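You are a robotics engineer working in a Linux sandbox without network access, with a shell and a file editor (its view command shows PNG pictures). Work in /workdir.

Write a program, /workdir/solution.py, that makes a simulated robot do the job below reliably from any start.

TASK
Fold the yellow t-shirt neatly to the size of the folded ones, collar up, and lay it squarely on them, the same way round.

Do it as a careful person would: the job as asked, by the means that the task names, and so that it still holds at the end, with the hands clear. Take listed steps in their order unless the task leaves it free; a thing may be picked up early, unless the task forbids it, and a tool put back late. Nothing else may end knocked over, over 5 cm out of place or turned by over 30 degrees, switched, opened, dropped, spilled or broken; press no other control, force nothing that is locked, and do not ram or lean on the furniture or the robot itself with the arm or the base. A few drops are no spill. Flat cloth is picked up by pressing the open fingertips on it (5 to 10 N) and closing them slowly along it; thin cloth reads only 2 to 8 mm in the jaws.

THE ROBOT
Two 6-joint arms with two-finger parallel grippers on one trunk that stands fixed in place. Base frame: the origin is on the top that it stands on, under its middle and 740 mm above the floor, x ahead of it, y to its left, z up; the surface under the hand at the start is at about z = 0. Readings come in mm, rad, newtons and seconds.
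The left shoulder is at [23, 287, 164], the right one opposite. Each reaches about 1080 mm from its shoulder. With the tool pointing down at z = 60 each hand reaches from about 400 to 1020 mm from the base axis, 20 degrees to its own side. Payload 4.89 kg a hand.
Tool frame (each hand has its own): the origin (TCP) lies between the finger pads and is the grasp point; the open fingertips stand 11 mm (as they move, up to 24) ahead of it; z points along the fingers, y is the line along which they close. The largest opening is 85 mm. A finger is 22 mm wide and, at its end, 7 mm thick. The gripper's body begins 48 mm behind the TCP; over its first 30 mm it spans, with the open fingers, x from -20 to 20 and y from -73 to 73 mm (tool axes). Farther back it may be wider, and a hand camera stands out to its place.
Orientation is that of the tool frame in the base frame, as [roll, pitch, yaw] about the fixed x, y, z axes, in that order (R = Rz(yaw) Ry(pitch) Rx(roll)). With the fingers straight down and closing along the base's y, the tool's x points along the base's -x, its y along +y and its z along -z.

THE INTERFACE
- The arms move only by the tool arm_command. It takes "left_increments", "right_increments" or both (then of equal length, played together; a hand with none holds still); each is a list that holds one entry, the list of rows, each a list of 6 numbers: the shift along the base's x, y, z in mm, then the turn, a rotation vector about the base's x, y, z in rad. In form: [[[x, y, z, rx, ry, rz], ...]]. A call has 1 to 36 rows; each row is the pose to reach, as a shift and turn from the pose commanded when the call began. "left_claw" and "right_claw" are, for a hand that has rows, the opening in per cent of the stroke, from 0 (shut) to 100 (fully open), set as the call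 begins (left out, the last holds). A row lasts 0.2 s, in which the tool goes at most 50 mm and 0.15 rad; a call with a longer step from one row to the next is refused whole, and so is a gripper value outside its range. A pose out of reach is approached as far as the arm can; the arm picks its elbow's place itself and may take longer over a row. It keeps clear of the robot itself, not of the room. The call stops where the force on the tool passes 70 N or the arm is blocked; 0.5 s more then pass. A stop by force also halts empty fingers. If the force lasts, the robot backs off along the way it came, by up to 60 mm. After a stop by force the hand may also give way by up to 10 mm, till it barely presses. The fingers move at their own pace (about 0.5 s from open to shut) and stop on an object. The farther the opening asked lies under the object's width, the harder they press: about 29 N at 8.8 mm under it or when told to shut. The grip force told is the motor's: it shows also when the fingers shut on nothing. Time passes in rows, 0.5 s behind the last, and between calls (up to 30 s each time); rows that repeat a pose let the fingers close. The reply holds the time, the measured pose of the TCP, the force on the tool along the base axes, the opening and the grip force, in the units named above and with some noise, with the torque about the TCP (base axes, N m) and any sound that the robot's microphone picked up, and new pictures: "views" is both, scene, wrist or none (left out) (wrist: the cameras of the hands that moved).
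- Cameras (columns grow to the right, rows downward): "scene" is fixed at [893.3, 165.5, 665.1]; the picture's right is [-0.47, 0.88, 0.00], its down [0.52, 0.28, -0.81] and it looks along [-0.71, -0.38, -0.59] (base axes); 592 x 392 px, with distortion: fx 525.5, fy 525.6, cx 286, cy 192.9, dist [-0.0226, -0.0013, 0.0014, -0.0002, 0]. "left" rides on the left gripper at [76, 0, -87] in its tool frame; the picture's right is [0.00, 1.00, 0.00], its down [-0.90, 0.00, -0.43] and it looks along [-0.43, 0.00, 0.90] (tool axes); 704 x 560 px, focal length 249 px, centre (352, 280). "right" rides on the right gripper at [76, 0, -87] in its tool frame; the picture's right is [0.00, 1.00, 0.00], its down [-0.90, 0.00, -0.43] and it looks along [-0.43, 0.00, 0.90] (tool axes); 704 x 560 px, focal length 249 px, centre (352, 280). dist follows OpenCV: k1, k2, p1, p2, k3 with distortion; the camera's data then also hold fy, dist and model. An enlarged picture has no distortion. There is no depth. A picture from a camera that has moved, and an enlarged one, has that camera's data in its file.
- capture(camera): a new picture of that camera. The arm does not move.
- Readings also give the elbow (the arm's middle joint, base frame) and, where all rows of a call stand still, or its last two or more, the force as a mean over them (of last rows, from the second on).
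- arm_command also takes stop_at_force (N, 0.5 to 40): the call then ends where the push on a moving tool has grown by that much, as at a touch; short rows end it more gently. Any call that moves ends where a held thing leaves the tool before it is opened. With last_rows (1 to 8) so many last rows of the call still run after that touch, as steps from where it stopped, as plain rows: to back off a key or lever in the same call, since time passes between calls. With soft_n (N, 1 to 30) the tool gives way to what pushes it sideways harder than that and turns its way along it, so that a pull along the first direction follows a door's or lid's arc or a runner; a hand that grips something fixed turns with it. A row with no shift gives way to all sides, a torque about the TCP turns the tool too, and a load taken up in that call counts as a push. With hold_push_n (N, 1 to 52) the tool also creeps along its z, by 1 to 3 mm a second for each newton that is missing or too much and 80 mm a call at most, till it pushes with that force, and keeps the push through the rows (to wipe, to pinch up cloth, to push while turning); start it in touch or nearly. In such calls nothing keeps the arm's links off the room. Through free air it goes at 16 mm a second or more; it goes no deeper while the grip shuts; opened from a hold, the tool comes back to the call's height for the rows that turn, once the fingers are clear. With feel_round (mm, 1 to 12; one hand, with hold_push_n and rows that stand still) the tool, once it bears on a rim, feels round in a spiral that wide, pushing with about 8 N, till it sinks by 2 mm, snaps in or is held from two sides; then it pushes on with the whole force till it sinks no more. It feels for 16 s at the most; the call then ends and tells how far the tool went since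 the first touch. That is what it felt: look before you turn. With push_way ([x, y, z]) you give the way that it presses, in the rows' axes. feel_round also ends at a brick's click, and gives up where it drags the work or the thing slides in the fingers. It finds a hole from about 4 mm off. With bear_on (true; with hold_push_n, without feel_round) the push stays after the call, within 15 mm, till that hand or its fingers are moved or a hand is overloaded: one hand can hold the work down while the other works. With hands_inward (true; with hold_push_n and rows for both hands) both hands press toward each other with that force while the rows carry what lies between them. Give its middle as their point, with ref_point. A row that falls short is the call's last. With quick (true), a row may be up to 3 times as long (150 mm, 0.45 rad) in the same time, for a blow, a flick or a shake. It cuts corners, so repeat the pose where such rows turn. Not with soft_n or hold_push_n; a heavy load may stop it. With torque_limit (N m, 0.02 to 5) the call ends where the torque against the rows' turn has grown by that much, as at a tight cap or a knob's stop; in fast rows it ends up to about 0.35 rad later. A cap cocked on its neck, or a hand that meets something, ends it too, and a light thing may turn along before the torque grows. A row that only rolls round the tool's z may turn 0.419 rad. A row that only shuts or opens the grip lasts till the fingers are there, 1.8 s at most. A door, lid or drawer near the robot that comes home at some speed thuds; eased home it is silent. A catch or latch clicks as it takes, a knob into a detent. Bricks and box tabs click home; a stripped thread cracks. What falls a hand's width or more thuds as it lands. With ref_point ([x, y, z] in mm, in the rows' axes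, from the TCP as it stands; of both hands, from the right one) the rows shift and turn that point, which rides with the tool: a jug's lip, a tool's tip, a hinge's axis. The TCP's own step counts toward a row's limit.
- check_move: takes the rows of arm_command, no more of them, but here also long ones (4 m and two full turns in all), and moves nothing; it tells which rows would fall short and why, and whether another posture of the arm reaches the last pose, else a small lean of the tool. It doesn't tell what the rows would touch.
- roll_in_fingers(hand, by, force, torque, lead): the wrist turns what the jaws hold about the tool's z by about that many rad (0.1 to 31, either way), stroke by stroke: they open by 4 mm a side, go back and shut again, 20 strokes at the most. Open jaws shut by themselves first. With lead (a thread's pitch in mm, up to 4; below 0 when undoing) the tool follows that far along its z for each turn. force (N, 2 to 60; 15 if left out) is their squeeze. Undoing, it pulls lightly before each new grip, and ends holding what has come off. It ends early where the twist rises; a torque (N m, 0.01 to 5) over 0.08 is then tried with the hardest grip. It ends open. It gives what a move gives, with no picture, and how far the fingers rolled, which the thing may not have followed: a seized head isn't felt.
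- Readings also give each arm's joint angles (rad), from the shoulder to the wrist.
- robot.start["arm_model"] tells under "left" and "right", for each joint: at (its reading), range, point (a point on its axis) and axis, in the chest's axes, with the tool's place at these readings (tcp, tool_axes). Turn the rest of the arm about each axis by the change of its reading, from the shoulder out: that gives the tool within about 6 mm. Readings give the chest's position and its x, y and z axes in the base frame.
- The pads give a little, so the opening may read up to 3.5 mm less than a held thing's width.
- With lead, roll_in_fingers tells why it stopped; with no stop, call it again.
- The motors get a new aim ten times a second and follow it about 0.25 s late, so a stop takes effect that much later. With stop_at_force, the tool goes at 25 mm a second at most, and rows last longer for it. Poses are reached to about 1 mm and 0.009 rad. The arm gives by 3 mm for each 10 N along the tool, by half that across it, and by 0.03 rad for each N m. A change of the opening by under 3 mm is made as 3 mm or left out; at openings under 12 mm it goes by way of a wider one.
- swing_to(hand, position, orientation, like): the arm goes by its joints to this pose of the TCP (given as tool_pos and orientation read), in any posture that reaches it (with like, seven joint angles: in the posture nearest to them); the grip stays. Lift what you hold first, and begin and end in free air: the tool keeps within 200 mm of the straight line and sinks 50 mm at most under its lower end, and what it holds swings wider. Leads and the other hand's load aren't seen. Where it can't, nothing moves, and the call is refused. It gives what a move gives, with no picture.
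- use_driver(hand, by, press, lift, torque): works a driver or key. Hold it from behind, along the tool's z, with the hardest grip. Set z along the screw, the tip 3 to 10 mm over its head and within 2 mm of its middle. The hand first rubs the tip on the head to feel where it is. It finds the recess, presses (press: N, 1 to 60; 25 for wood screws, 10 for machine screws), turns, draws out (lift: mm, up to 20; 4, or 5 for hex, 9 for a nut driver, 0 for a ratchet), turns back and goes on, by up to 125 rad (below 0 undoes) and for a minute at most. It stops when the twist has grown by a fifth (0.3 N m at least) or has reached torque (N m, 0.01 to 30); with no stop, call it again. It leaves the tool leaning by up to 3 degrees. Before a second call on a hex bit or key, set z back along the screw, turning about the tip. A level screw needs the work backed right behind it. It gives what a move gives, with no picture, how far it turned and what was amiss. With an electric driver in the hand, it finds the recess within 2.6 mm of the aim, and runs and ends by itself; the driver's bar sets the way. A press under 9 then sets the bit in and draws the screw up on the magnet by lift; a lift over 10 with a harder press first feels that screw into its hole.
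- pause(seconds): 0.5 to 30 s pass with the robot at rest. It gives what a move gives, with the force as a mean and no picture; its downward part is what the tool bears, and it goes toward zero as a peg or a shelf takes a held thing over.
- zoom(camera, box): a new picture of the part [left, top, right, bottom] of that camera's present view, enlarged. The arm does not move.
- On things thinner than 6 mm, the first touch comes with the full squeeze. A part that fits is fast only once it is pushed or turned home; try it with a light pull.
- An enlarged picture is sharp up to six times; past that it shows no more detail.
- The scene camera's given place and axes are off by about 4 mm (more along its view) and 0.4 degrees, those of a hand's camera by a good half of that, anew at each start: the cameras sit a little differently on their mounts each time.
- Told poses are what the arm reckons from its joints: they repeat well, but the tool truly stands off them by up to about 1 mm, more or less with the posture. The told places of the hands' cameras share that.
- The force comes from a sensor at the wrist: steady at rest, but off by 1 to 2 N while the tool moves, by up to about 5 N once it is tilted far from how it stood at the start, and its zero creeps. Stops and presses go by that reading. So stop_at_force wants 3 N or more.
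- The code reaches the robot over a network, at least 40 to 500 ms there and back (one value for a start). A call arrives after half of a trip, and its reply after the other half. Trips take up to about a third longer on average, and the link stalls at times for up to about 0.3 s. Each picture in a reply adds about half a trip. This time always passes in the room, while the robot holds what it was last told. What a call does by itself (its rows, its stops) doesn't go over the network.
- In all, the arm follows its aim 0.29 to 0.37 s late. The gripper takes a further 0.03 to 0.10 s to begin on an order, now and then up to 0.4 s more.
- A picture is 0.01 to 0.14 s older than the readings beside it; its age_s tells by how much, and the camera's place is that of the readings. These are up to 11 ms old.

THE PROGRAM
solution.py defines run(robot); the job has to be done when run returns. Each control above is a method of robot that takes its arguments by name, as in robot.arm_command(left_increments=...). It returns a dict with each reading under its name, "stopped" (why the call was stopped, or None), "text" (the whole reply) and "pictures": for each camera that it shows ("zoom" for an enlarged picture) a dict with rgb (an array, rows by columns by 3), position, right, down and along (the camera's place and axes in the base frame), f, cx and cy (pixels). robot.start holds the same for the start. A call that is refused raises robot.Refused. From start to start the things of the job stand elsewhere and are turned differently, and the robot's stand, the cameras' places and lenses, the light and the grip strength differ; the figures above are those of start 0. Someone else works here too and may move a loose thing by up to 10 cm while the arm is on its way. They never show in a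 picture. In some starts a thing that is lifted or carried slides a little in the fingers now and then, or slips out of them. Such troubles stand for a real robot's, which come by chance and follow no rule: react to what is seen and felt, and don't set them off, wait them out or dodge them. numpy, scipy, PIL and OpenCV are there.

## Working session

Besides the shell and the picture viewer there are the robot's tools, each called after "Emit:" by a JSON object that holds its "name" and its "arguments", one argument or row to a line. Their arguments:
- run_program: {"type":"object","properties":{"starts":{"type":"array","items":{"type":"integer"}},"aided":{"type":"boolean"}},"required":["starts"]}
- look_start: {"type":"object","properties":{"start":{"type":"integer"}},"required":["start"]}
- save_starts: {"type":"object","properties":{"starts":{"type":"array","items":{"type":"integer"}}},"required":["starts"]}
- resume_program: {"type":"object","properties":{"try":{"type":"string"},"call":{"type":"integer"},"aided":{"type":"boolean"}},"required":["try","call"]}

Start 0 reads:
time_s: 0.0
left_tool_pos: [541.2, 147.7, 296.1]
left_orientation: [-3.142, 0.0, -3.141]
left_force: [0.0, 0.0, 0.0]
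left_torque: [0.0, 0.0, 0.0]
left_opening: 85.0
left_grip_force: 0.1
left_joint angles: [0.271, 0.112, 0.0, 1.581, 1.695, 1.571, 0.271]
left_elbow: [103.9, 401.1, 586.0]
right_tool_pos: [475.5, -296.7, 344.9]
right_orientation: [3.14, 0.002, -3.141]
right_force: [0.0, 0.0, 0.0]
right_torque: [0.0, 0.0, 0.0]
right_opening: 85.0
right_grip_force: 0.0
right_joint angles: [-0.026, -0.19, 0.0, 1.747, 1.559, 1.569, -0.028]
right_elbow: [-20.1, -411.0, 581.0]
chest position: [0.2, 0.1, 164.0]
chest axes: [[1.0, 0.0, 0.0], [0.0, 1.0, 0.0], [0.0, 0.0, 1.0]]
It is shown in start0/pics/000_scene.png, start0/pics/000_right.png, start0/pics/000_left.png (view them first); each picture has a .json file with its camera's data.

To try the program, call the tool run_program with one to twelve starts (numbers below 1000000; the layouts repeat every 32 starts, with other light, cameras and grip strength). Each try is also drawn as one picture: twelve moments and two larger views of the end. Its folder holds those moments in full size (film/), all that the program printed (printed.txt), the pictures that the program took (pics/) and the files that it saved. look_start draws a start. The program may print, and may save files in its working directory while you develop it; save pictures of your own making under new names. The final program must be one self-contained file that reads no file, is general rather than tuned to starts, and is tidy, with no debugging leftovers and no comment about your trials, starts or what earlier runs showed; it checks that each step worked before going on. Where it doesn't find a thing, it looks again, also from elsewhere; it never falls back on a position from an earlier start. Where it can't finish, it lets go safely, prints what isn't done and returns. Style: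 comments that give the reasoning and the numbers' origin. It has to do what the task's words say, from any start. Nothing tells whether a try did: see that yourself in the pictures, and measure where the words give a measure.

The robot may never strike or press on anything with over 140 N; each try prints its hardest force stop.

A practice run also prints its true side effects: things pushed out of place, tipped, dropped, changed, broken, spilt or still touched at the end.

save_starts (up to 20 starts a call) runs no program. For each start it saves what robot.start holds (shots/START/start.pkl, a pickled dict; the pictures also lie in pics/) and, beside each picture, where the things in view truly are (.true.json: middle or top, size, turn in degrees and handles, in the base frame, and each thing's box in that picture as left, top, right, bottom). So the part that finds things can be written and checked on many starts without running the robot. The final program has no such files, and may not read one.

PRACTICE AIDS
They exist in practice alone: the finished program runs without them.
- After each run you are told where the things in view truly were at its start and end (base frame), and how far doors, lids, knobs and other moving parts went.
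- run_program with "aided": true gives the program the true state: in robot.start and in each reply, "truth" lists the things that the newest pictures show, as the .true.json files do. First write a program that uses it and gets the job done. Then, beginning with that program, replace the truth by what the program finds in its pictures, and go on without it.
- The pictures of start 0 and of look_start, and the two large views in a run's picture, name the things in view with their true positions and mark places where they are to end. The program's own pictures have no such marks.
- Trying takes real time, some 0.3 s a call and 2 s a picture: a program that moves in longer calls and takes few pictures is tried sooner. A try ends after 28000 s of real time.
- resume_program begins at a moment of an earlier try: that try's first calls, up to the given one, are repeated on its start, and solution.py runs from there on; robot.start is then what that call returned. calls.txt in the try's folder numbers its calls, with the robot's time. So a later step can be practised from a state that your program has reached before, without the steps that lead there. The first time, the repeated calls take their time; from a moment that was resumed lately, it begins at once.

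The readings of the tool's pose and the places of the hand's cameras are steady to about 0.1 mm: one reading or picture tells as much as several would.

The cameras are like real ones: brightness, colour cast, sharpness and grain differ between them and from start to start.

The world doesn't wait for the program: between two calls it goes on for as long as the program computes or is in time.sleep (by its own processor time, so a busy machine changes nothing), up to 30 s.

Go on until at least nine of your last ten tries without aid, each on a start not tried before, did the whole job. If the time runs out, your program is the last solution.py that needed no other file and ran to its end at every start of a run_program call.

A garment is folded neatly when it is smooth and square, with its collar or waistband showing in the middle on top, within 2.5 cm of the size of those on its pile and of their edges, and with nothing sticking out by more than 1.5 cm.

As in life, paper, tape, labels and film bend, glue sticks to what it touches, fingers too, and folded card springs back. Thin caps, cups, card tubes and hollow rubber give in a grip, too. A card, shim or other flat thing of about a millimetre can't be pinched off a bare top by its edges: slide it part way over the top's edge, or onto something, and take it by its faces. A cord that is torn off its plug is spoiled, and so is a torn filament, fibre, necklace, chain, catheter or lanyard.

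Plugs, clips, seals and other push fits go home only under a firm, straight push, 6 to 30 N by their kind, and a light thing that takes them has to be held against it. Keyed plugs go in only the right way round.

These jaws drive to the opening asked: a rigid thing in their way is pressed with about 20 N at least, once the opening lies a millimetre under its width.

```bash
cd /workdir; ls -laR . | head -50; cat start0/pics/*.json; nproc; free -g; python3 --version
```

```text
.:
total 16
drwxr-xr-x  4 agent agent 4096 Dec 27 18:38 .
drwxr-xr-x 22 root  root  4096 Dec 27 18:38 ..
drwxr-xr-x  2 agent agent 4096 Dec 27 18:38 pics
drwxr-xr-x  3 agent agent 4096 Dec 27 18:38 start0

./pics:
total 8
drwxr-xr-x 2 agent agent 4096 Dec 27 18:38 .
drwxr-xr-x 4 agent agent 4096 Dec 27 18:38 ..

./start0:
total 12
drwxr-xr-x 3 agent agent 4096 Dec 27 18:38 .
drwxr-xr-x 4 agent agent 4096 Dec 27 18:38 ..
drwxr-xr-x 2 agent agent 4096 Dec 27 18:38 pics

./start0/pics:
total 1080
drwxr-xr-x 2 agent agent   4096 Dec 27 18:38 .
drwxr-xr-x 3 agent agent   4096 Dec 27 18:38 ..
-rw-r--r-- 1 agent agent    190 Jan  1  1970 000_left.json
-rw-r--r-- 1 agent agent 454490 Jan  1  1970 000_left.png
-rw-r--r-- 1 agent agent    191 Jan  1  1970 000_right.json
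-rw-r--r-- 1 agent agent 363544 Jan  1  1970 000_right.png
-rw-r--r-- 1 agent agent    273 Jan  1  1970 000_scene.json
-rw-r--r-- 1 agent agent 263269 Jan  1  1970 000_scene.png
{"position": [464.8, 147.0, 382.6], "right": [-0.0, 1.0, 0.0008], "down": [0.9024, -0.0003, 0.4309], "along": [0.4309, 0.0008, -0.9024], "f": 249.0, "cx": 352.0, "cy": 280.0, "age_s": 0.117}{"position": [399.6, -298.2, 431.8], "right": [0.0002, 1.0, 0.0029], "down": [0.902, -0.0014, 0.4317], "along": [0.4317, 0.0025, -0.902], "f": 249.0, "cx": 352.0, "cy": 280.0, "age_s": 0.116}{"position": [893.3, 165.5, 665.1], "right": [-0.4733, 0.8809, 0.0], "down": [0.5197, 0.2793, -0.8074], "along": [-0.7112, -0.3822, -0.59], "f": 525.5, "cx": 286.0, "cy": 192.9, "fy": 525.6, "dist": [-0.0226, -0.0013, 0.0014, -0.0002, 0], "model": "radial", "age_s": 0.128}2
               total        used        free      shared  buff/cache   available
Mem:               3           0           3           0           0           3
Swap:              0           0           0
Python 3.13.15
```

View /workdir/start0/pics/000_scene.png

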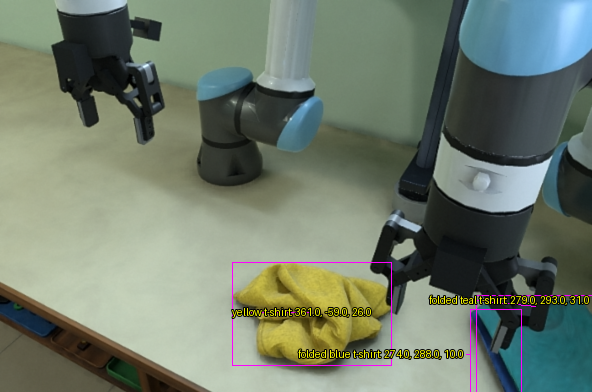

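View /workdir/start0/pics/000_left.png

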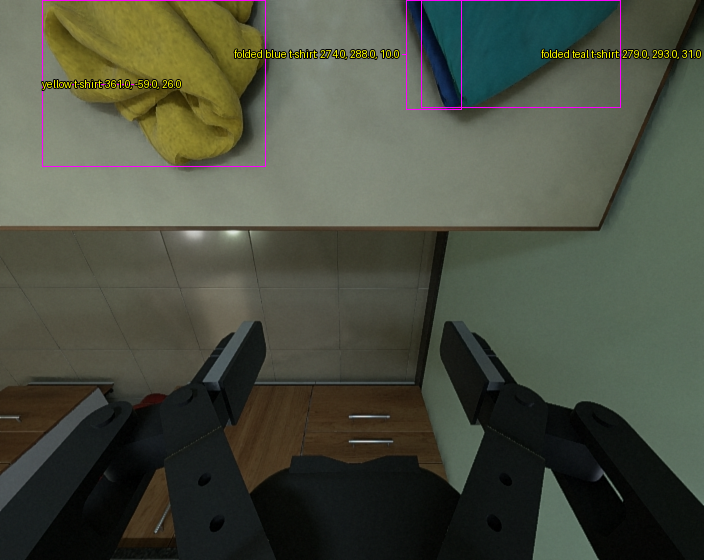

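View /workdir/start0/pics/000_right.png

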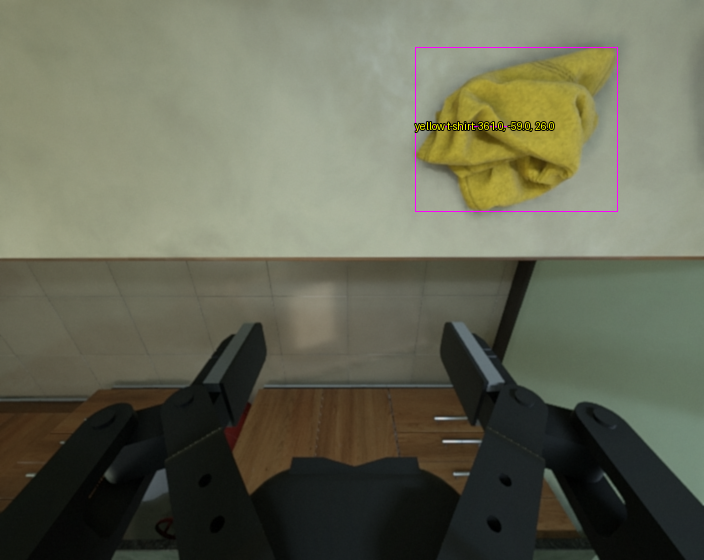

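Emit:
{"name": "save_starts", "arguments": {
  "starts": [0,1,2,3,4,5,6,7,8,9,10,11,12,13,14,15]
}}

```text
shots/0: start.pkl, pics/000_scene.true.json, pics/000_right.true.json, pics/000_left.true.json
shots/1: start.pkl, pics/000_scene.true.json, pics/000_right.true.json, pics/000_left.true.json
shots/2: start.pkl, pics/000_scene.true.json, pics/000_right.true.json, pics/000_left.true.json
shots/3: start.pkl, pics/000_scene.true.json, pics/000_right.true.json, pics/000_left.true.json
shots/4: start.pkl, pics/000_scene.true.json, pics/000_right.true.json, pics/000_left.true.json
shots/5: start.pkl, pics/000_scene.true.json, pics/000_right.true.json, pics/000_left.true.json
shots/6: start.pkl, pics/000_scene.true.json, pics/000_right.true.json, pics/000_left.true.json
shots/7: start.pkl, pics/000_scene.true.json, pics/000_right.true.json, pics/000_left.true.json
shots/8: start.pkl, pics/000_scene.true.json, pics/000_right.true.json, pics/000_left.true.json
shots/9: start.pkl, pics/000_scene.true.json, pics/000_right.true.json, pics/000_left.true.json
shots/10: start.pkl, pics/000_scene.true.json, pics/000_right.true.json, pics/000_left.true.json
shots/11: start.pkl, pics/000_scene.true.json, pics/000_right.true.json, pics/000_left.true.json
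shots/12: start.pkl, pics/000_scene.true.json, pics/000_right.true.json, pics/000_left.true.json
shots/13: start.pkl, pics/000_scene.true.json, pics/000_right.true.json, pics/000_left.true.json
shots/14: start.pkl, pics/000_scene.true.json, pics/000_right.true.json, pics/000_left.true.json
shots/15: start.pkl, pics/000_scene.true.json, pics/000_right.true.json, pics/000_left.true.json
```

Emit:
{"name": "look_start", "arguments": {
  "start": 1
}}

```text
time_s: 0.0
left_tool_pos: [511.3, 231.0, 330.1]
left_orientation: [3.142, 0.0, 3.141]
left_force: [0.0, 0.0, 0.0]
left_torque: [0.0, 0.0, 0.0]
left_opening: 85.1
left_grip_force: 0.0
left_joint angles: [0.119, -0.051, 0.0, 1.663, 1.613, 1.571, 0.119]
left_elbow: [38.0, 415.9, 588.1]
right_tool_pos: [593.1, -259.0, 348.0]
right_orientation: [-3.141, 0.0, -3.141]
right_force: [0.0, 0.0, 0.0]
right_torque: [0.0, 0.0, 0.0]
right_opening: 85.1
right_grip_force: 0.1
right_joint angles: [0.051, 0.115, 0.0, 1.447, 1.562, 1.571, 0.051]
right_elbow: [108.1, -410.9, 586.1]
chest position: [-0.1, 0.1, 163.8]
chest axes: [[1.0, -0.0002, 0.0], [0.0002, 1.0, 0.0], [0.0, 0.0, 1.0]]
pictures: runs/002_start1/pics/000_scene.png, runs/002_start1/pics/000_right.png, runs/002_start1/pics/000_left.png
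```

Emit:
{"name": "save_starts", "arguments": {
  "starts": [16,17,18,19,20,21,22,23,24,25,26,27,28,29,30,31]
}}

```text
shots/16: start.pkl, pics/000_scene.true.json, pics/000_right.true.json, pics/000_left.true.json
shots/17: start.pkl, pics/000_scene.true.json, pics/000_right.true.json, pics/000_left.true.json
shots/18: start.pkl, pics/000_scene.true.json, pics/000_right.true.json, pics/000_left.true.json
shots/19: start.pkl, pics/000_scene.true.json, pics/000_right.true.json, pics/000_left.true.json
shots/20: start.pkl, pics/000_scene.true.json, pics/000_right.true.json, pics/000_left.true.json
shots/21: start.pkl, pics/000_scene.true.json, pics/000_right.true.json, pics/000_left.true.json
shots/22: start.pkl, pics/000_scene.true.json, pics/000_right.true.json, pics/000_left.true.json
shots/23: start.pkl, pics/000_scene.true.json, pics/000_right.true.json, pics/000_left.true.json
shots/24: start.pkl, pics/000_scene.true.json, pics/000_right.true.json, pics/000_left.true.json
shots/25: start.pkl, pics/000_scene.true.json, pics/000_right.true.json, pics/000_left.true.json
shots/26: start.pkl, pics/000_scene.true.json, pics/000_right.true.json, pics/000_left.true.json
shots/27: start.pkl, pics/000_scene.true.json, pics/000_right.true.json, pics/000_left.true.json
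shots/28: start.pkl, pics/000_scene.true.json, pics/000_right.true.json, pics/000_left.true.json
shots/29: start.pkl, pics/000_scene.true.json, pics/000_right.true.json, pics/000_left.true.json
shots/30: start.pkl, pics/000_scene.true.json, pics/000_right.true.json, pics/000_left.true.json
shots/31: start.pkl, pics/000_scene.true.json, pics/000_right.true.json, pics/000_left.true.json
```

```bash
cd /workdir; ls shots/0 shots/0/pics; cat shots/0/pics/*.true.json; python3 -c "
import pickle
d=pickle.load(open('shots/0/start.pkl','rb'))
for k,v in d.items():
    if k=='pictures':
        for c,p in v.items(): print(c,{a:(b.shape if hasattr(b,'shape') and b.size>10 else b) for a,b in p.items()})
    else: print(k,v)
"; pip list 2>/dev/null; which gcc g++ cc clang tcc rustc
```

```text
shots/0:
pics
start.pkl

shots/0/pics:
000_left.json
000_left.png
000_left.true.json
000_right.json
000_right.png
000_right.true.json
000_scene.json
000_scene.png
000_scene.true.json
{"time_s": 0.0, "things": [{"name": "yellow t-shirt", "centre": [361.0, -59.0, 26.0], "corners": [[470.0, -102.0, 5.0], [429.0, 15.0, 31.0], [268.0, 38.0, 8.0], [320.0, -167.0, 8.0]], "top_z": 73.0, "own_corners": [[344.0, -52.0, 1.0], [374.0, -111.0, 1.0], [393.0, -149.0, 5.0], [300.0, 18.0, 1.0]], "lies_open": 0.24, "neck": [353.0, -174.0, 1.0], "box": [42, 0, 265, 166]}, {"name": "folded teal t-shirt", "centre": [279.0, 293.0, 31.0], "size": [189.0, 229.0, 21.0], "yaw": 122.0, "tilt": 0, "foot_top_z": [21.0, 42.0], "box": [421, 0, 620, 107]}, {"name": "folded blue t-shirt", "centre": [274.0, 288.0, 10.0], "size": [189.0, 229.0, 21.0], "yaw": 120.0, "tilt": 0, "foot_top_z": [-2.0, 22.0], "box": [406, 0, 461, 109]}]}{"time_s": 0.0, "things": [{"name": "yellow t-shirt", "centre": [361.0, -59.0, 26.0], "corners":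 [[470.0, -102.0, 5.0], [429.0, 15.0, 31.0], [268.0, 38.0, 8.0], [320.0, -167.0, 8.0]], "top_z": 73.0, "own_corners": [[344.0, -52.0, 1.0], [374.0, -111.0, 1.0], [393.0, -149.0, 5.0], [300.0, 18.0, 1.0]], "lies_open": 0.24, "neck": [353.0, -174.0, 1.0], "box": [415, 47, 617, 211]}, {"name": "folded teal t-shirt", "centre": [279.0, 293.0, 31.0], "size": [189.0, 229.0, 21.0], "yaw": 122.0, "tilt": 0, "foot_top_z": [21.0, 42.0]}, {"name": "folded blue t-shirt", "centre": [274.0, 288.0, 10.0], "size": [189.0, 229.0, 21.0], "yaw": 120.0, "tilt": 0, "foot_top_z": [-2.0, 22.0]}]}{"time_s": 0.0, "things": [{"name": "yellow t-shirt", "centre": [361.0, -59.0, 26.0], "corners": [[470.0, -102.0, 5.0], [429.0, 15.0, 31.0], [268.0, 38.0, 8.0], [320.0, -167.0, 8.0]], "top_z": 73.0, "own_corners": [[344.0, -52.0, 1.0], [374.0, -111.0, 1.0], [393.0, -149.0, 5.0], [300.0, 18.0, 1.0]], "lies_open": 0.24, "neck": [353.0, -174.0, 1.0], "box": [232, 262, 391, 365]}, {"name": "folded teal t-shirt", "centre": [279.0, 293.0, 31.0], "size": [189.0, 229.0, 21.0], "yaw": 122.0, "tilt": 0, "foot_top_z": [21.0, 42.0], "box": [476, 295, 595, 399]}, {"name": "folded blue t-shirt", "centre": [274.0, 288.0, 10.0], "size": [189.0, 229.0, 21.0], "yaw": 120.0, "tilt": 0, "foot_top_z": [-2.0, 22.0], "box": [470, 309, 521, 399]}]}stopped None
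text time_s: 0.0
left_tool_pos: [541.2, 147.7, 296.1]
left_orientation: [-3.142, 0.0, -3.141]
left_force: [0.0, 0.0, 0.0]
left_torque: [0.0, 0.0, 0.0]
left_opening: 85.0
left_grip_force: 0.1
left_joint angles: [0.271, 0.112, 0.0, 1.581, 1.695, 1.571, 0.271]
left_elbow: [103.9, 401.1, 586.0]
right_tool_pos: [475.5, -296.7, 344.9]
right_orientation: [3.14, 0.002, -3.141]
right_force: [0.0, 0.0, 0.0]
right_torque: [0.0, 0.0, 0.0]
right_opening: 85.0
right_grip_force: 0.0
right_joint angles: [-0.026, -0.19, 0.0, 1.747, 1.559, 1.569, -0.028]
right_elbow: [-20.1, -411.0, 581.0]
chest position: [0.2, 0.1, 164.0]
chest axes: [[1.0, 0.0, 0.0], [0.0, 1.0, 0.0], [0.0, 0.0, 1.0]]
time_s 0.0
left_tool_pos [541.2, 147.7, 296.1]
left_orientation [-3.142, 0.0, -3.141]
left_force [0.0, 0.0, 0.0]
left_torque [0.0, 0.0, 0.0]
left_opening 85.0
left_grip_force 0.1
left_joint angles [0.271, 0.112, 0.0, 1.581, 1.695, 1.571, 0.271]
left_elbow [103.9, 401.1, 586.0]
right_tool_pos [475.5, -296.7, 344.9]
right_orientation [3.14, 0.002, -3.141]
right_force [0.0, 0.0, 0.0]
right_torque [0.0, 0.0, 0.0]
right_opening 85.0
right_grip_force 0.0
right_joint angles [-0.026, -0.19, 0.0, 1.747, 1.559, 1.569, -0.028]
right_elbow [-20.1, -411.0, 581.0]
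chest position [0.2, 0.1, 164.0]
chest axes [[1.0, 0.0, 0.0], [0.0, 1.0, 0.0], [0.0, 0.0, 1.0]]
scene {'position': array([893.3, 165.5, 665.1]), 'right': array([-0.4733,  0.8809,  0.    ]), 'down': array([ 0.5197,  0.2793, -0.8074]), 'along': array([-0.7112, -0.3822, -0.59  ]), 'f': 525.5, 'cx': 286.0, 'cy': 192.9, 'fy': 525.6, 'dist': array([-0.0226, -0.0013,  0.0014, -0.0002,  0.    ]), 'model': 'radial', 'age_s': 0.128, 'rgb': (392, 592, 3)}
right {'position': array([ 399.6, -298.2,  431.8]), 'right': array([2.0e-04, 1.0e+00, 2.9e-03]), 'down': array([ 0.902 , -0.0014,  0.4317]), 'along': array([ 0.4317,  0.0025, -0.902 ]), 'f': 249.0, 'cx': 352.0, 'cy': 280.0, 'age_s': 0.116, 'rgb': (560, 704, 3)}
left {'position': array([464.8, 147. , 382.6]), 'right': array([-0.e+00,  1.e+00,  8.e-04]), 'down': array([ 9.024e-01, -3.000e-04,  4.309e-01]), 'along': array([ 4.309e-01,  8.000e-04, -9.024e-01]), 'f': 249.0, 'cx': 352.0, 'cy': 280.0, 'age_s': 0.117, 'rgb': (560, 704, 3)}
arm_model {'left': {'at': [0.27035, 0.11205, 0.0, 1.58197, 1.69454, 1.57062, 0.27105], 'range': [[-2.96706, 2.96706], [-1.65806, 1.95477], [0.0, 0.0], [0.03491, 2.86234], [-1.15192, 4.76475], [-2.96706, 2.96706], [-3.05433, 3.05433]], 'point': [[60.0, 420.0, 0.0], [23.2, 287.0, 0.0], [23.2, 287.0, 0.0], [103.9, 400.6, 422.4], [478.8, 296.7, 374.2], [444.9, 174.3, 374.2], [541.3, 147.6, 274.2]], 'axis': [[0.0, 0.0, -1.0], [0.267, 0.9637, 0.0], [0.0, 0.0, 0.0], [0.267, 0.9637, 0.0], [-0.267, -0.9637, 0.0], [0.9637, -0.267, 0.0005], [-0.0004, 0.0004, 1.0]], 'slides': [False, False, False, False, False, False, False], 'tcp': [541.4, 147.5, 132.2], 'tool_axes': [[-1.0, -0.0007, -0.0004], [-0.0007, 1.0, -0.0004], [0.0004, -0.0004, -1.0]]}, 'right': {'at': [-0.02705, -0.19007, 0.0, 1.7469, 1.55806, 1.56905, -0.0274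], 'range': [[-2.96706, 2.96706], [-1.65806, 1.95477], [0.0, 0.0], [0.03491, 2.86234], [-1.15192, 4.76475], [-2.96706, 2.96706], [-3.05433, 3.05433]], 'point': [[60.0, -420.0, 0.0], [63.7, -282.0, 0.0], [63.7, -282.0, 0.0], [-20.1, -410.8, 417.4], [371.7, -421.4, 422.9], [375.2, -294.5, 422.9], [475.3, -297.0, 323.0]], 'axis': [[0.0, 0.0, 1.0], [0.027, 0.9996, 0.0], [0.0, 0.0, 0.0], [0.027, 0.9996, 0.0], [-0.027, -0.9996, 0.0], [-0.9996, 0.027, -0.0013], [0.0013, 0.0017, -1.0]], 'slides': [False, False, False, False, False, False, False], 'tcp': [475.5, -296.8, 181.0], 'tool_axes': [[-1.0, -0.0005, -0.0013], [-0.0005, 1.0, 0.0017], [0.0013, 0.0017, -1.0]]}}which: no gcc in (/usr/local/sbin:/usr/local/bin:/usr/sbin:/usr/bin:/sbin:/bin)
which: no g++ in (/usr/local/sbin:/usr/local/bin:/usr/sbin:/usr/bin:/sbin:/bin)
which: no cc in (/usr/local/sbin:/usr/local/bin:/usr/sbin:/usr/bin:/sbin:/bin)
which: no clang in (/usr/local/sbin:/usr/local/bin:/usr/sbin:/usr/bin:/sbin:/bin)
which: no tcc in (/usr/local/sbin:/usr/local/bin:/usr/sbin:/usr/bin:/sbin:/bin)
which: no rustc in (/usr/local/sbin:/usr/local/bin:/usr/sbin:/usr/bin:/sbin:/bin)
```

```bash
cd /workdir; python3 -m pip list 2>/dev/null; python3 -c "import numpy,scipy,cv2,PIL;print(numpy.__version__,scipy.__version__,cv2.__version__,PIL.__version__)"; ls $(python3 -c "import numpy,os;print(os.path.dirname(os.path.dirname(numpy.__file__)))"); lscpu | head -20; mkdir -p dev tmp; cat > dev/overview.py <<'E'
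import pickle,json,numpy as np,cv2
for s in range(32):
    d=pickle.load(open(f'shots/{s}/start.pkl','rb'))
    th={}
    for c in ('scene','left','right'):
        for t in json.load(open(f'shots/{s}/pics/000_{c}.true.json'))['things']: th[t['name']]=t
    print(s,'scene',d['pictures']['scene']['position'], 'bases',d['arm_model']['left']['point'][0],d['arm_model']['right']['point'][0],d['chest position'])
    for n,t in th.items():
        print('    ',n,t.get('centre'),t.get('size'),t.get('yaw'),t.get('lies_open'),t.get('top_z'),t.get('foot_top_z'))
for k in range(4):
    rows=[]
    for s in range(8*k,8*k+8):
        ims=[cv2.imread(f'shots/{s}/pics/000_{c}.png') for c in ('scene','left','right')]
        ims=[cv2.resize(i,(int(i.shape[1]*250/i.shape[0]),250),interpolation=cv2.INTER_AREA) for i in ims]
        r=np.hstack(ims); r=cv2.resize(r,(1000,250)); cv2.putText(r,str(s),(5,20),0,.7,(0,0,255),2); rows.append(r)
    cv2.imwrite(f'tmp/ov{k}.png',np.hstack([np.vstack(rows[:4]),np.vstack(rows[4:])]))
E
python3 dev/overview.py
```

```text
2.3.5 1.16.1 4.12.0 12.3.0
OpenGL
PIL
__pycache__
absl
absl_py-2.2.2.dist-info
etils
etils-1.12.0.dist-info
fsspec
fsspec-2024.12.0.dist-info
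glfw
glfw-2.10.0.dist-info
importlib_resources
importlib_resources-6.4.4.dist-info
mujoco
mujoco-3.10.0.dist-info
mujoco.libs
numpy
numpy-2.3.5.dist-info
numpy.libs
pillow-12.3.0.dist-info
pillow.libs
pyopengl-3.1.10.dist-info
scipy
scipy-1.16.1.dist-info
scipy.libs
typing_extensions-4.15.0.dist-info
typing_extensions.py
zipp
zipp-3.21.0.dist-info
0 scene [893.3 165.5 665.1] bases [60.0, 420.0, 0.0] [60.0, -420.0, 0.0] [0.2, 0.1, 164.0]
     yellow t-shirt [361.0, -59.0, 26.0] None None 0.24 73.0 None
     folded teal t-shirt [279.0, 293.0, 31.0] [189.0, 229.0, 21.0] 122.0 None None [21.0, 42.0]
     folded blue t-shirt [274.0, 288.0, 10.0] [189.0, 229.0, 21.0] 120.0 None None [-2.0, 22.0]
1 scene [837.2  -1.6 868.1] bases [60.0, 420.0, 0.0] [60.0, -420.0, 0.0] [-0.1, 0.1, 163.8]
     yellow t-shirt [243.0, 7.0, 26.0] None None 0.24 73.0 None
     folded teal t-shirt [338.0, 373.0, 31.0] [189.0, 229.0, 21.0] 104.0 None None [21.0, 42.0]
     folded blue t-shirt [328.0, 360.0, 10.0] [189.0, 229.0, 21.0] 101.0 None None [-2.0, 22.0]
2 scene [821.4 152.2 790.8] bases [60.0, 420.0, 0.0] [60.0, -420.0, 0.0] [-0.1, -0.1, 164.1]
     yellow t-shirt [324.0, 113.0, 26.0] None None 0.24 73.0 None
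     folded teal t-shirt [298.0, 342.0, 31.0] [189.0, 229.0, 21.0] 60.0 None None [21.0, 42.0]
     folded blue t-shirt [290.0, 339.0, 10.0] [189.0, 229.0, 21.0] 57.0 None None [-2.0, 22.0]
3 scene [883.  491.8 659.1] bases [60.0, 420.0, 0.0] [60.0, -420.0, 0.0] [-0.1, -0.0, 164.0]
     yellow t-shirt [270.0, 99.0, 26.0] None None 0.24 73.0 None
     folded teal t-shirt [274.0, 549.0, 31.0] [189.0, 229.0, 21.0] 87.0 None None [21.0, 42.0]
     folded blue t-shirt [264.0, 549.0, 10.0] [189.0, 229.0, 21.0] 85.0 None None [-2.0, 22.0]
4 scene [1023.7  -56.2  650.6] bases [60.0, 420.0, 0.0] [60.0, -420.0, 0.0] [-0.1, -0.0, 164.1]
     yellow t-shirt [236.0, -14.0, 26.0] None None 0.24 73.0 None
5 scene [1162.3  562.6  914.4] bases [60.0, 420.0, 0.0] [60.0, -420.0, 0.0] [-0.0, 0.0, 164.0]
     yellow t-shirt [253.0, 236.0, 26.0] None None 0.24 73.0 None
     folded teal t-shirt [285.0, 553.0, 31.0] [189.0, 229.0, 21.0] 99.0 None None [21.0, 42.0]
     folded blue t-shirt [274.0, 542.0, 10.0] [189.0, 229.0, 21.0] 96.0 None None [-2.0, 22.0]
6 scene [ 229.7 -406.4  915.7] bases [60.0, 420.0, 0.0] [60.0, -420.0, 0.0] [0.0, 0.1, 164.0]
     yellow t-shirt [217.0, 48.0, 26.0] None None 0.24 73.0 None
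     folded teal t-shirt [256.0, -247.0, 31.0] [189.0, 229.0, 21.0] -121.0 None None [21.0, 42.0]
     folded blue t-shirt [264.0, -244.0, 10.0] [189.0, 229.0, 21.0] -123.0 None None [-2.0, 22.0]
7 scene [ 978.1 -610.  1114.7] bases [60.0, 420.0, 0.0] [60.0, -420.0, 0.0] [-0.1, 0.0, 164.1]
     yellow t-shirt [360.0, -27.0, 26.0] None None 0.24 73.0 None
     folded teal t-shirt [412.0, 228.0, 31.0] [189.0, 229.0, 21.0] 98.0 None None [21.0, 42.0]
     folded blue t-shirt [400.0, 218.0, 10.0] [189.0, 229.0, 21.0] 96.0 None None [-2.0, 22.0]
8 scene [ 994.1 -206.1  608.2] bases [60.0, 420.0, 0.0] [60.0, -420.0, 0.0] [0.3, 0.3, 164.1]
     yellow t-shirt [299.0, -2.0, 26.0] None None 0.24 73.0 None
     folded teal t-shirt [287.0, 251.0, 31.0] [189.0, 229.0, 21.0] 85.0 None None [21.0, 42.0]
     folded blue t-shirt [278.0, 253.0, 10.0] [189.0, 229.0, 21.0] 82.0 None None [-2.0, 22.0]
9 scene [946.8  -8.4 888.2] bases [60.0, 420.0, 0.0] [60.0, -420.0, 0.0] [-0.0, 0.0, 164.1]
     yellow t-shirt [309.0, -103.0, 26.0] None None 0.24 73.0 None
10 scene [883.9 235.9 863.7] bases [60.0, 420.0, 0.0] [60.0, -420.0, 0.0] [0.0, 0.0, 164.1]
     yellow t-shirt [306.0, 118.0, 26.0] None None 0.24 73.0 None
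     folded teal t-shirt [323.0, 428.0, 31.0] [189.0, 229.0, 21.0] 61.0 None None [21.0, 42.0]
     folded blue t-shirt [315.0, 425.0, 10.0] [189.0, 229.0, 21.0] 58.0 None None [-2.0, 22.0]
11 scene [1039.9  -93.5  637.9] bases [60.0, 420.0, 0.0] [60.0, -420.0, 0.0] [0.1, 0.1, 163.9]
     yellow t-shirt [215.0, 62.0, 26.0] None None 0.24 73.0 None
12 scene [ 240.1 -358.4  895.4] bases [60.0, 420.0, 0.0] [60.0, -420.0, 0.0] [0.2, 0.2, 163.8]
     yellow t-shirt [203.0, 63.0, 26.0] None None 0.24 73.0 None
13 scene [ 934.4 -155.8  713.6] bases [60.0, 420.0, 0.0] [60.0, -420.0, 0.0] [0.0, -0.0, 163.9]
     yellow t-shirt [302.0, -30.0, 26.0] None None 0.24 73.0 None
     folded teal t-shirt [372.0, 292.0, 31.0] [189.0, 229.0, 21.0] 96.0 None None [21.0, 42.0]
     folded blue t-shirt [360.0, 284.0, 10.0] [189.0, 229.0, 21.0] 93.0 None None [-2.0, 22.0]
14 scene [1131.5  474.7 1006.1] bases [60.0, 420.0, 0.0] [60.0, -420.0, 0.0] [0.0, 0.1, 164.2]
     yellow t-shirt [189.0, 26.0, 26.0] None None 0.24 73.0 None
     folded teal t-shirt [307.0, 479.0, 31.0] [189.0, 229.0, 21.0] 101.0 None None [21.0, 42.0]
     folded blue t-shirt [297.0, 467.0, 10.0] [189.0, 229.0, 21.0] 99.0 None None [-2.0, 22.0]
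15 scene [975.9  20.4 784.7] bases [60.0, 420.0, 0.0] [60.0, -420.0, 0.0] [0.1, -0.1, 164.1]
     yellow t-shirt [370.0, -73.0, 26.0] None None 0.24 73.0 None
     folded teal t-shirt [300.0, 351.0, 31.0] [189.0, 229.0, 21.0] 101.0 None None [21.0, 42.0]
     folded blue t-shirt [290.0, 339.0, 10.0] [189.0, 229.0, 21.0] 98.0 None None [-2.0, 22.0]
16 scene [702.6 473.1 832.3] bases [60.0, 420.0, 0.0] [60.0, -420.0, 0.0] [-0.0, -0.0, 163.8]
     yellow t-shirt [277.0, 262.0, 26.0] None None 0.24 73.0 None
     folded teal t-shirt [313.0, 523.0, 31.0] [189.0, 229.0, 21.0] 61.0 None None [21.0, 42.0]
     folded blue t-shirt [304.0, 520.0, 10.0] [189.0, 229.0, 21.0] 58.0 None None [-2.0, 22.0]
17 scene [947.3 165.9 691.1] bases [60.0, 420.0, 0.0] [60.0, -420.0, 0.0] [0.1, -0.2, 164.0]
     yellow t-shirt [350.0, -7.0, 26.0] None None 0.24 73.0 None
     folded teal t-shirt [281.0, 324.0, 31.0] [189.0, 229.0, 21.0] 102.0 None None [21.0, 42.0]
     folded blue t-shirt [271.0, 312.0, 10.0] [189.0, 229.0, 21.0] 100.0 None None [-2.0, 22.0]
18 scene [  65.7 -545.2 1173.8] bases [60.0, 420.0, 0.0] [60.0, -420.0, 0.0] [0.1, -0.1, 163.9]
     yellow t-shirt [296.0, 27.0, 26.0] None None 0.24 73.0 None
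     folded teal t-shirt [321.0, 408.0, 31.0] [189.0, 229.0, 21.0] 108.0 None None [21.0, 42.0]
19 scene [787.2  41.8 838.9] bases [60.0, 420.0, 0.0] [60.0, -420.0, 0.0] [0.1, -0.1, 163.9]
     yellow t-shirt [310.0, -84.0, 26.0] None None 0.24 73.0 None
     folded teal t-shirt [371.0, 338.0, 31.0] [189.0, 229.0, 21.0] 80.0 None None [21.0, 42.0]
     folded blue t-shirt [361.0, 340.0, 10.0] [189.0, 229.0, 21.0] 77.0 None None [-2.0, 22.0]
20 scene [826.3 597.  632.1] bases [60.0, 420.0, 0.0] [60.0, -420.0, 0.0] [0.0, -0.2, 164.0]
     yellow t-shirt [195.0, 136.0, 26.0] None None 0.24 73.0 None
     folded teal t-shirt [244.0, 601.0, 31.0] [189.0, 229.0, 21.0] 94.0 None None [21.0, 42.0]
     folded blue t-shirt [232.0, 595.0, 10.0] [189.0, 229.0, 21.0] 91.0 None None [-2.0, 22.0]
21 scene [1154.8 -282.4  956.2] bases [60.0, 420.0, 0.0] [60.0, -420.0, 0.0] [-0.1, 0.1, 164.1]
     yellow t-shirt [284.0, 16.0, 26.0] None None 0.24 73.0 None
     folded teal t-shirt [317.0, 385.0, 31.0] [189.0, 229.0, 21.0] 95.0 None None [21.0, 42.0]
     folded blue t-shirt [305.0, 377.0, 10.0] [189.0, 229.0, 21.0] 92.0 None None [-2.0, 22.0]
22 scene [870.9  56.3 799.9] bases [60.0, 420.0, 0.0] [60.0, -420.0, 0.0] [-0.1, -0.1, 163.9]
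     yellow t-shirt [299.0, 90.0, 26.0] None None 0.24 73.0 None
     folded teal t-shirt [313.0, 344.0, 31.0] [189.0, 229.0, 21.0] 94.0 None None [21.0, 42.0]
     folded blue t-shirt [301.0, 338.0, 10.0] [189.0, 229.0, 21.0] 91.0 None None [-2.0, 22.0]
23 scene [852.3 428.5 681.1] bases [60.0, 420.0, 0.0] [60.0, -420.0, 0.0] [0.1, -0.1, 164.1]
     yellow t-shirt [283.0, 368.0, 26.0] None None 0.24 73.0 None
     folded teal t-shirt [238.0, 646.0, 31.0] [189.0, 229.0, 21.0] 61.0 None None [21.0, 42.0]
     folded blue t-shirt [230.0, 643.0, 10.0] [189.0, 229.0, 21.0] 59.0 None None [-2.0, 22.0]
24 scene [ 893.7 -301.9  791.4] bases [60.0, 420.0, 0.0] [60.0, -420.0, 0.0] [0.0, -0.2, 164.0]
     yellow t-shirt [211.0, -81.0, 26.0] None None 0.24 73.0 None
     folded teal t-shirt [365.0, 287.0, 31.0] [189.0, 229.0, 21.0] 92.0 None None [21.0, 42.0]
     folded blue t-shirt [355.0, 282.0, 10.0] [189.0, 229.0, 21.0] 89.0 None None [-2.0, 22.0]
25 scene [973.9 -52.8 648.7] bases [60.0, 420.0, 0.0] [60.0, -420.0, 0.0] [0.1, 0.1, 164.0]
     yellow t-shirt [328.0, 47.0, 26.0] None None 0.24 73.0 None
     folded teal t-shirt [336.0, 285.0, 31.0] [189.0, 229.0, 21.0] 71.0 None None [21.0, 42.0]
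     folded blue t-shirt [327.0, 283.0, 10.0] [189.0, 229.0, 21.0] 69.0 None None [-2.0, 22.0]
26 scene [ 888.5 -397.6 1073.1] bases [60.0, 420.0, 0.0] [60.0, -420.0, 0.0] [-0.0, -0.2, 164.0]
     yellow t-shirt [318.0, -45.0, 26.0] None None 0.24 73.0 None
     folded teal t-shirt [282.0, 238.0, 31.0] [189.0, 229.0, 21.0] 67.0 None None [21.0, 42.0]
     folded blue t-shirt [273.0, 233.0, 10.0] [189.0, 229.0, 21.0] 65.0 None None [-2.0, 22.0]
27 scene [996.8 199.6 710.3] bases [60.0, 420.0, 0.0] [60.0, -420.0, 0.0] [-0.1, -0.1, 164.0]
     yellow t-shirt [263.0, 100.0, 26.0] None None 0.24 73.0 None
     folded teal t-shirt [284.0, 334.0, 31.0] [189.0, 229.0, 21.0] 74.0 None None [21.0, 42.0]
     folded blue t-shirt [274.0, 334.0, 10.0] [189.0, 229.0, 21.0] 72.0 None None [-2.0, 22.0]
28 scene [ 888.6 -217.3  874.8] bases [60.0, 420.0, 0.0] [60.0, -420.0, 0.0] [0.1, -0.0, 164.0]
     yellow t-shirt [242.0, 11.0, 26.0] None None 0.24 73.0 None
     folded teal t-shirt [352.0, 281.0, 31.0] [189.0, 229.0, 21.0] 95.0 None None [21.0, 42.0]
     folded blue t-shirt [340.0, 274.0, 10.0] [189.0, 229.0, 21.0] 93.0 None None [-2.0, 22.0]
29 scene [1038.1 -284.   626.5] bases [60.0, 420.0, 0.0] [60.0, -420.0, 0.0] [-0.2, -0.1, 164.1]
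     yellow t-shirt [301.0, 23.0, 26.0] None None 0.24 73.0 None
     folded teal t-shirt [306.0, 251.0, 31.0] [189.0, 229.0, 21.0] 101.0 None None [21.0, 42.0]
     folded blue t-shirt [295.0, 239.0, 10.0] [189.0, 229.0, 21.0] 99.0 None None [-2.0, 22.0]
30 scene [855.6 371.4 729.5] bases [60.0, 420.0, 0.0] [60.0, -420.0, 0.0] [-0.0, -0.0, 163.9]
     yellow t-shirt [298.0, 194.0, 26.0] None None 0.24 73.0 None
     folded teal t-shirt [354.0, 528.0, 31.0] [189.0, 229.0, 21.0] 66.0 None None [21.0, 42.0]
     folded blue t-shirt [345.0, 524.0, 10.0] [189.0, 229.0, 21.0] 63.0 None None [-2.0, 22.0]
31 scene [946.7 473.4 636.9] bases [60.0, 420.0, 0.0] [60.0, -420.0, 0.0] [0.1, 0.1, 163.9]
     yellow t-shirt [240.0, 70.0, 26.0] None None 0.24 73.0 None
     folded teal t-shirt [289.0, 305.0, 31.0] [189.0, 229.0, 21.0] 117.0 None None [21.0, 42.0]bash: lscpu: command not found
```

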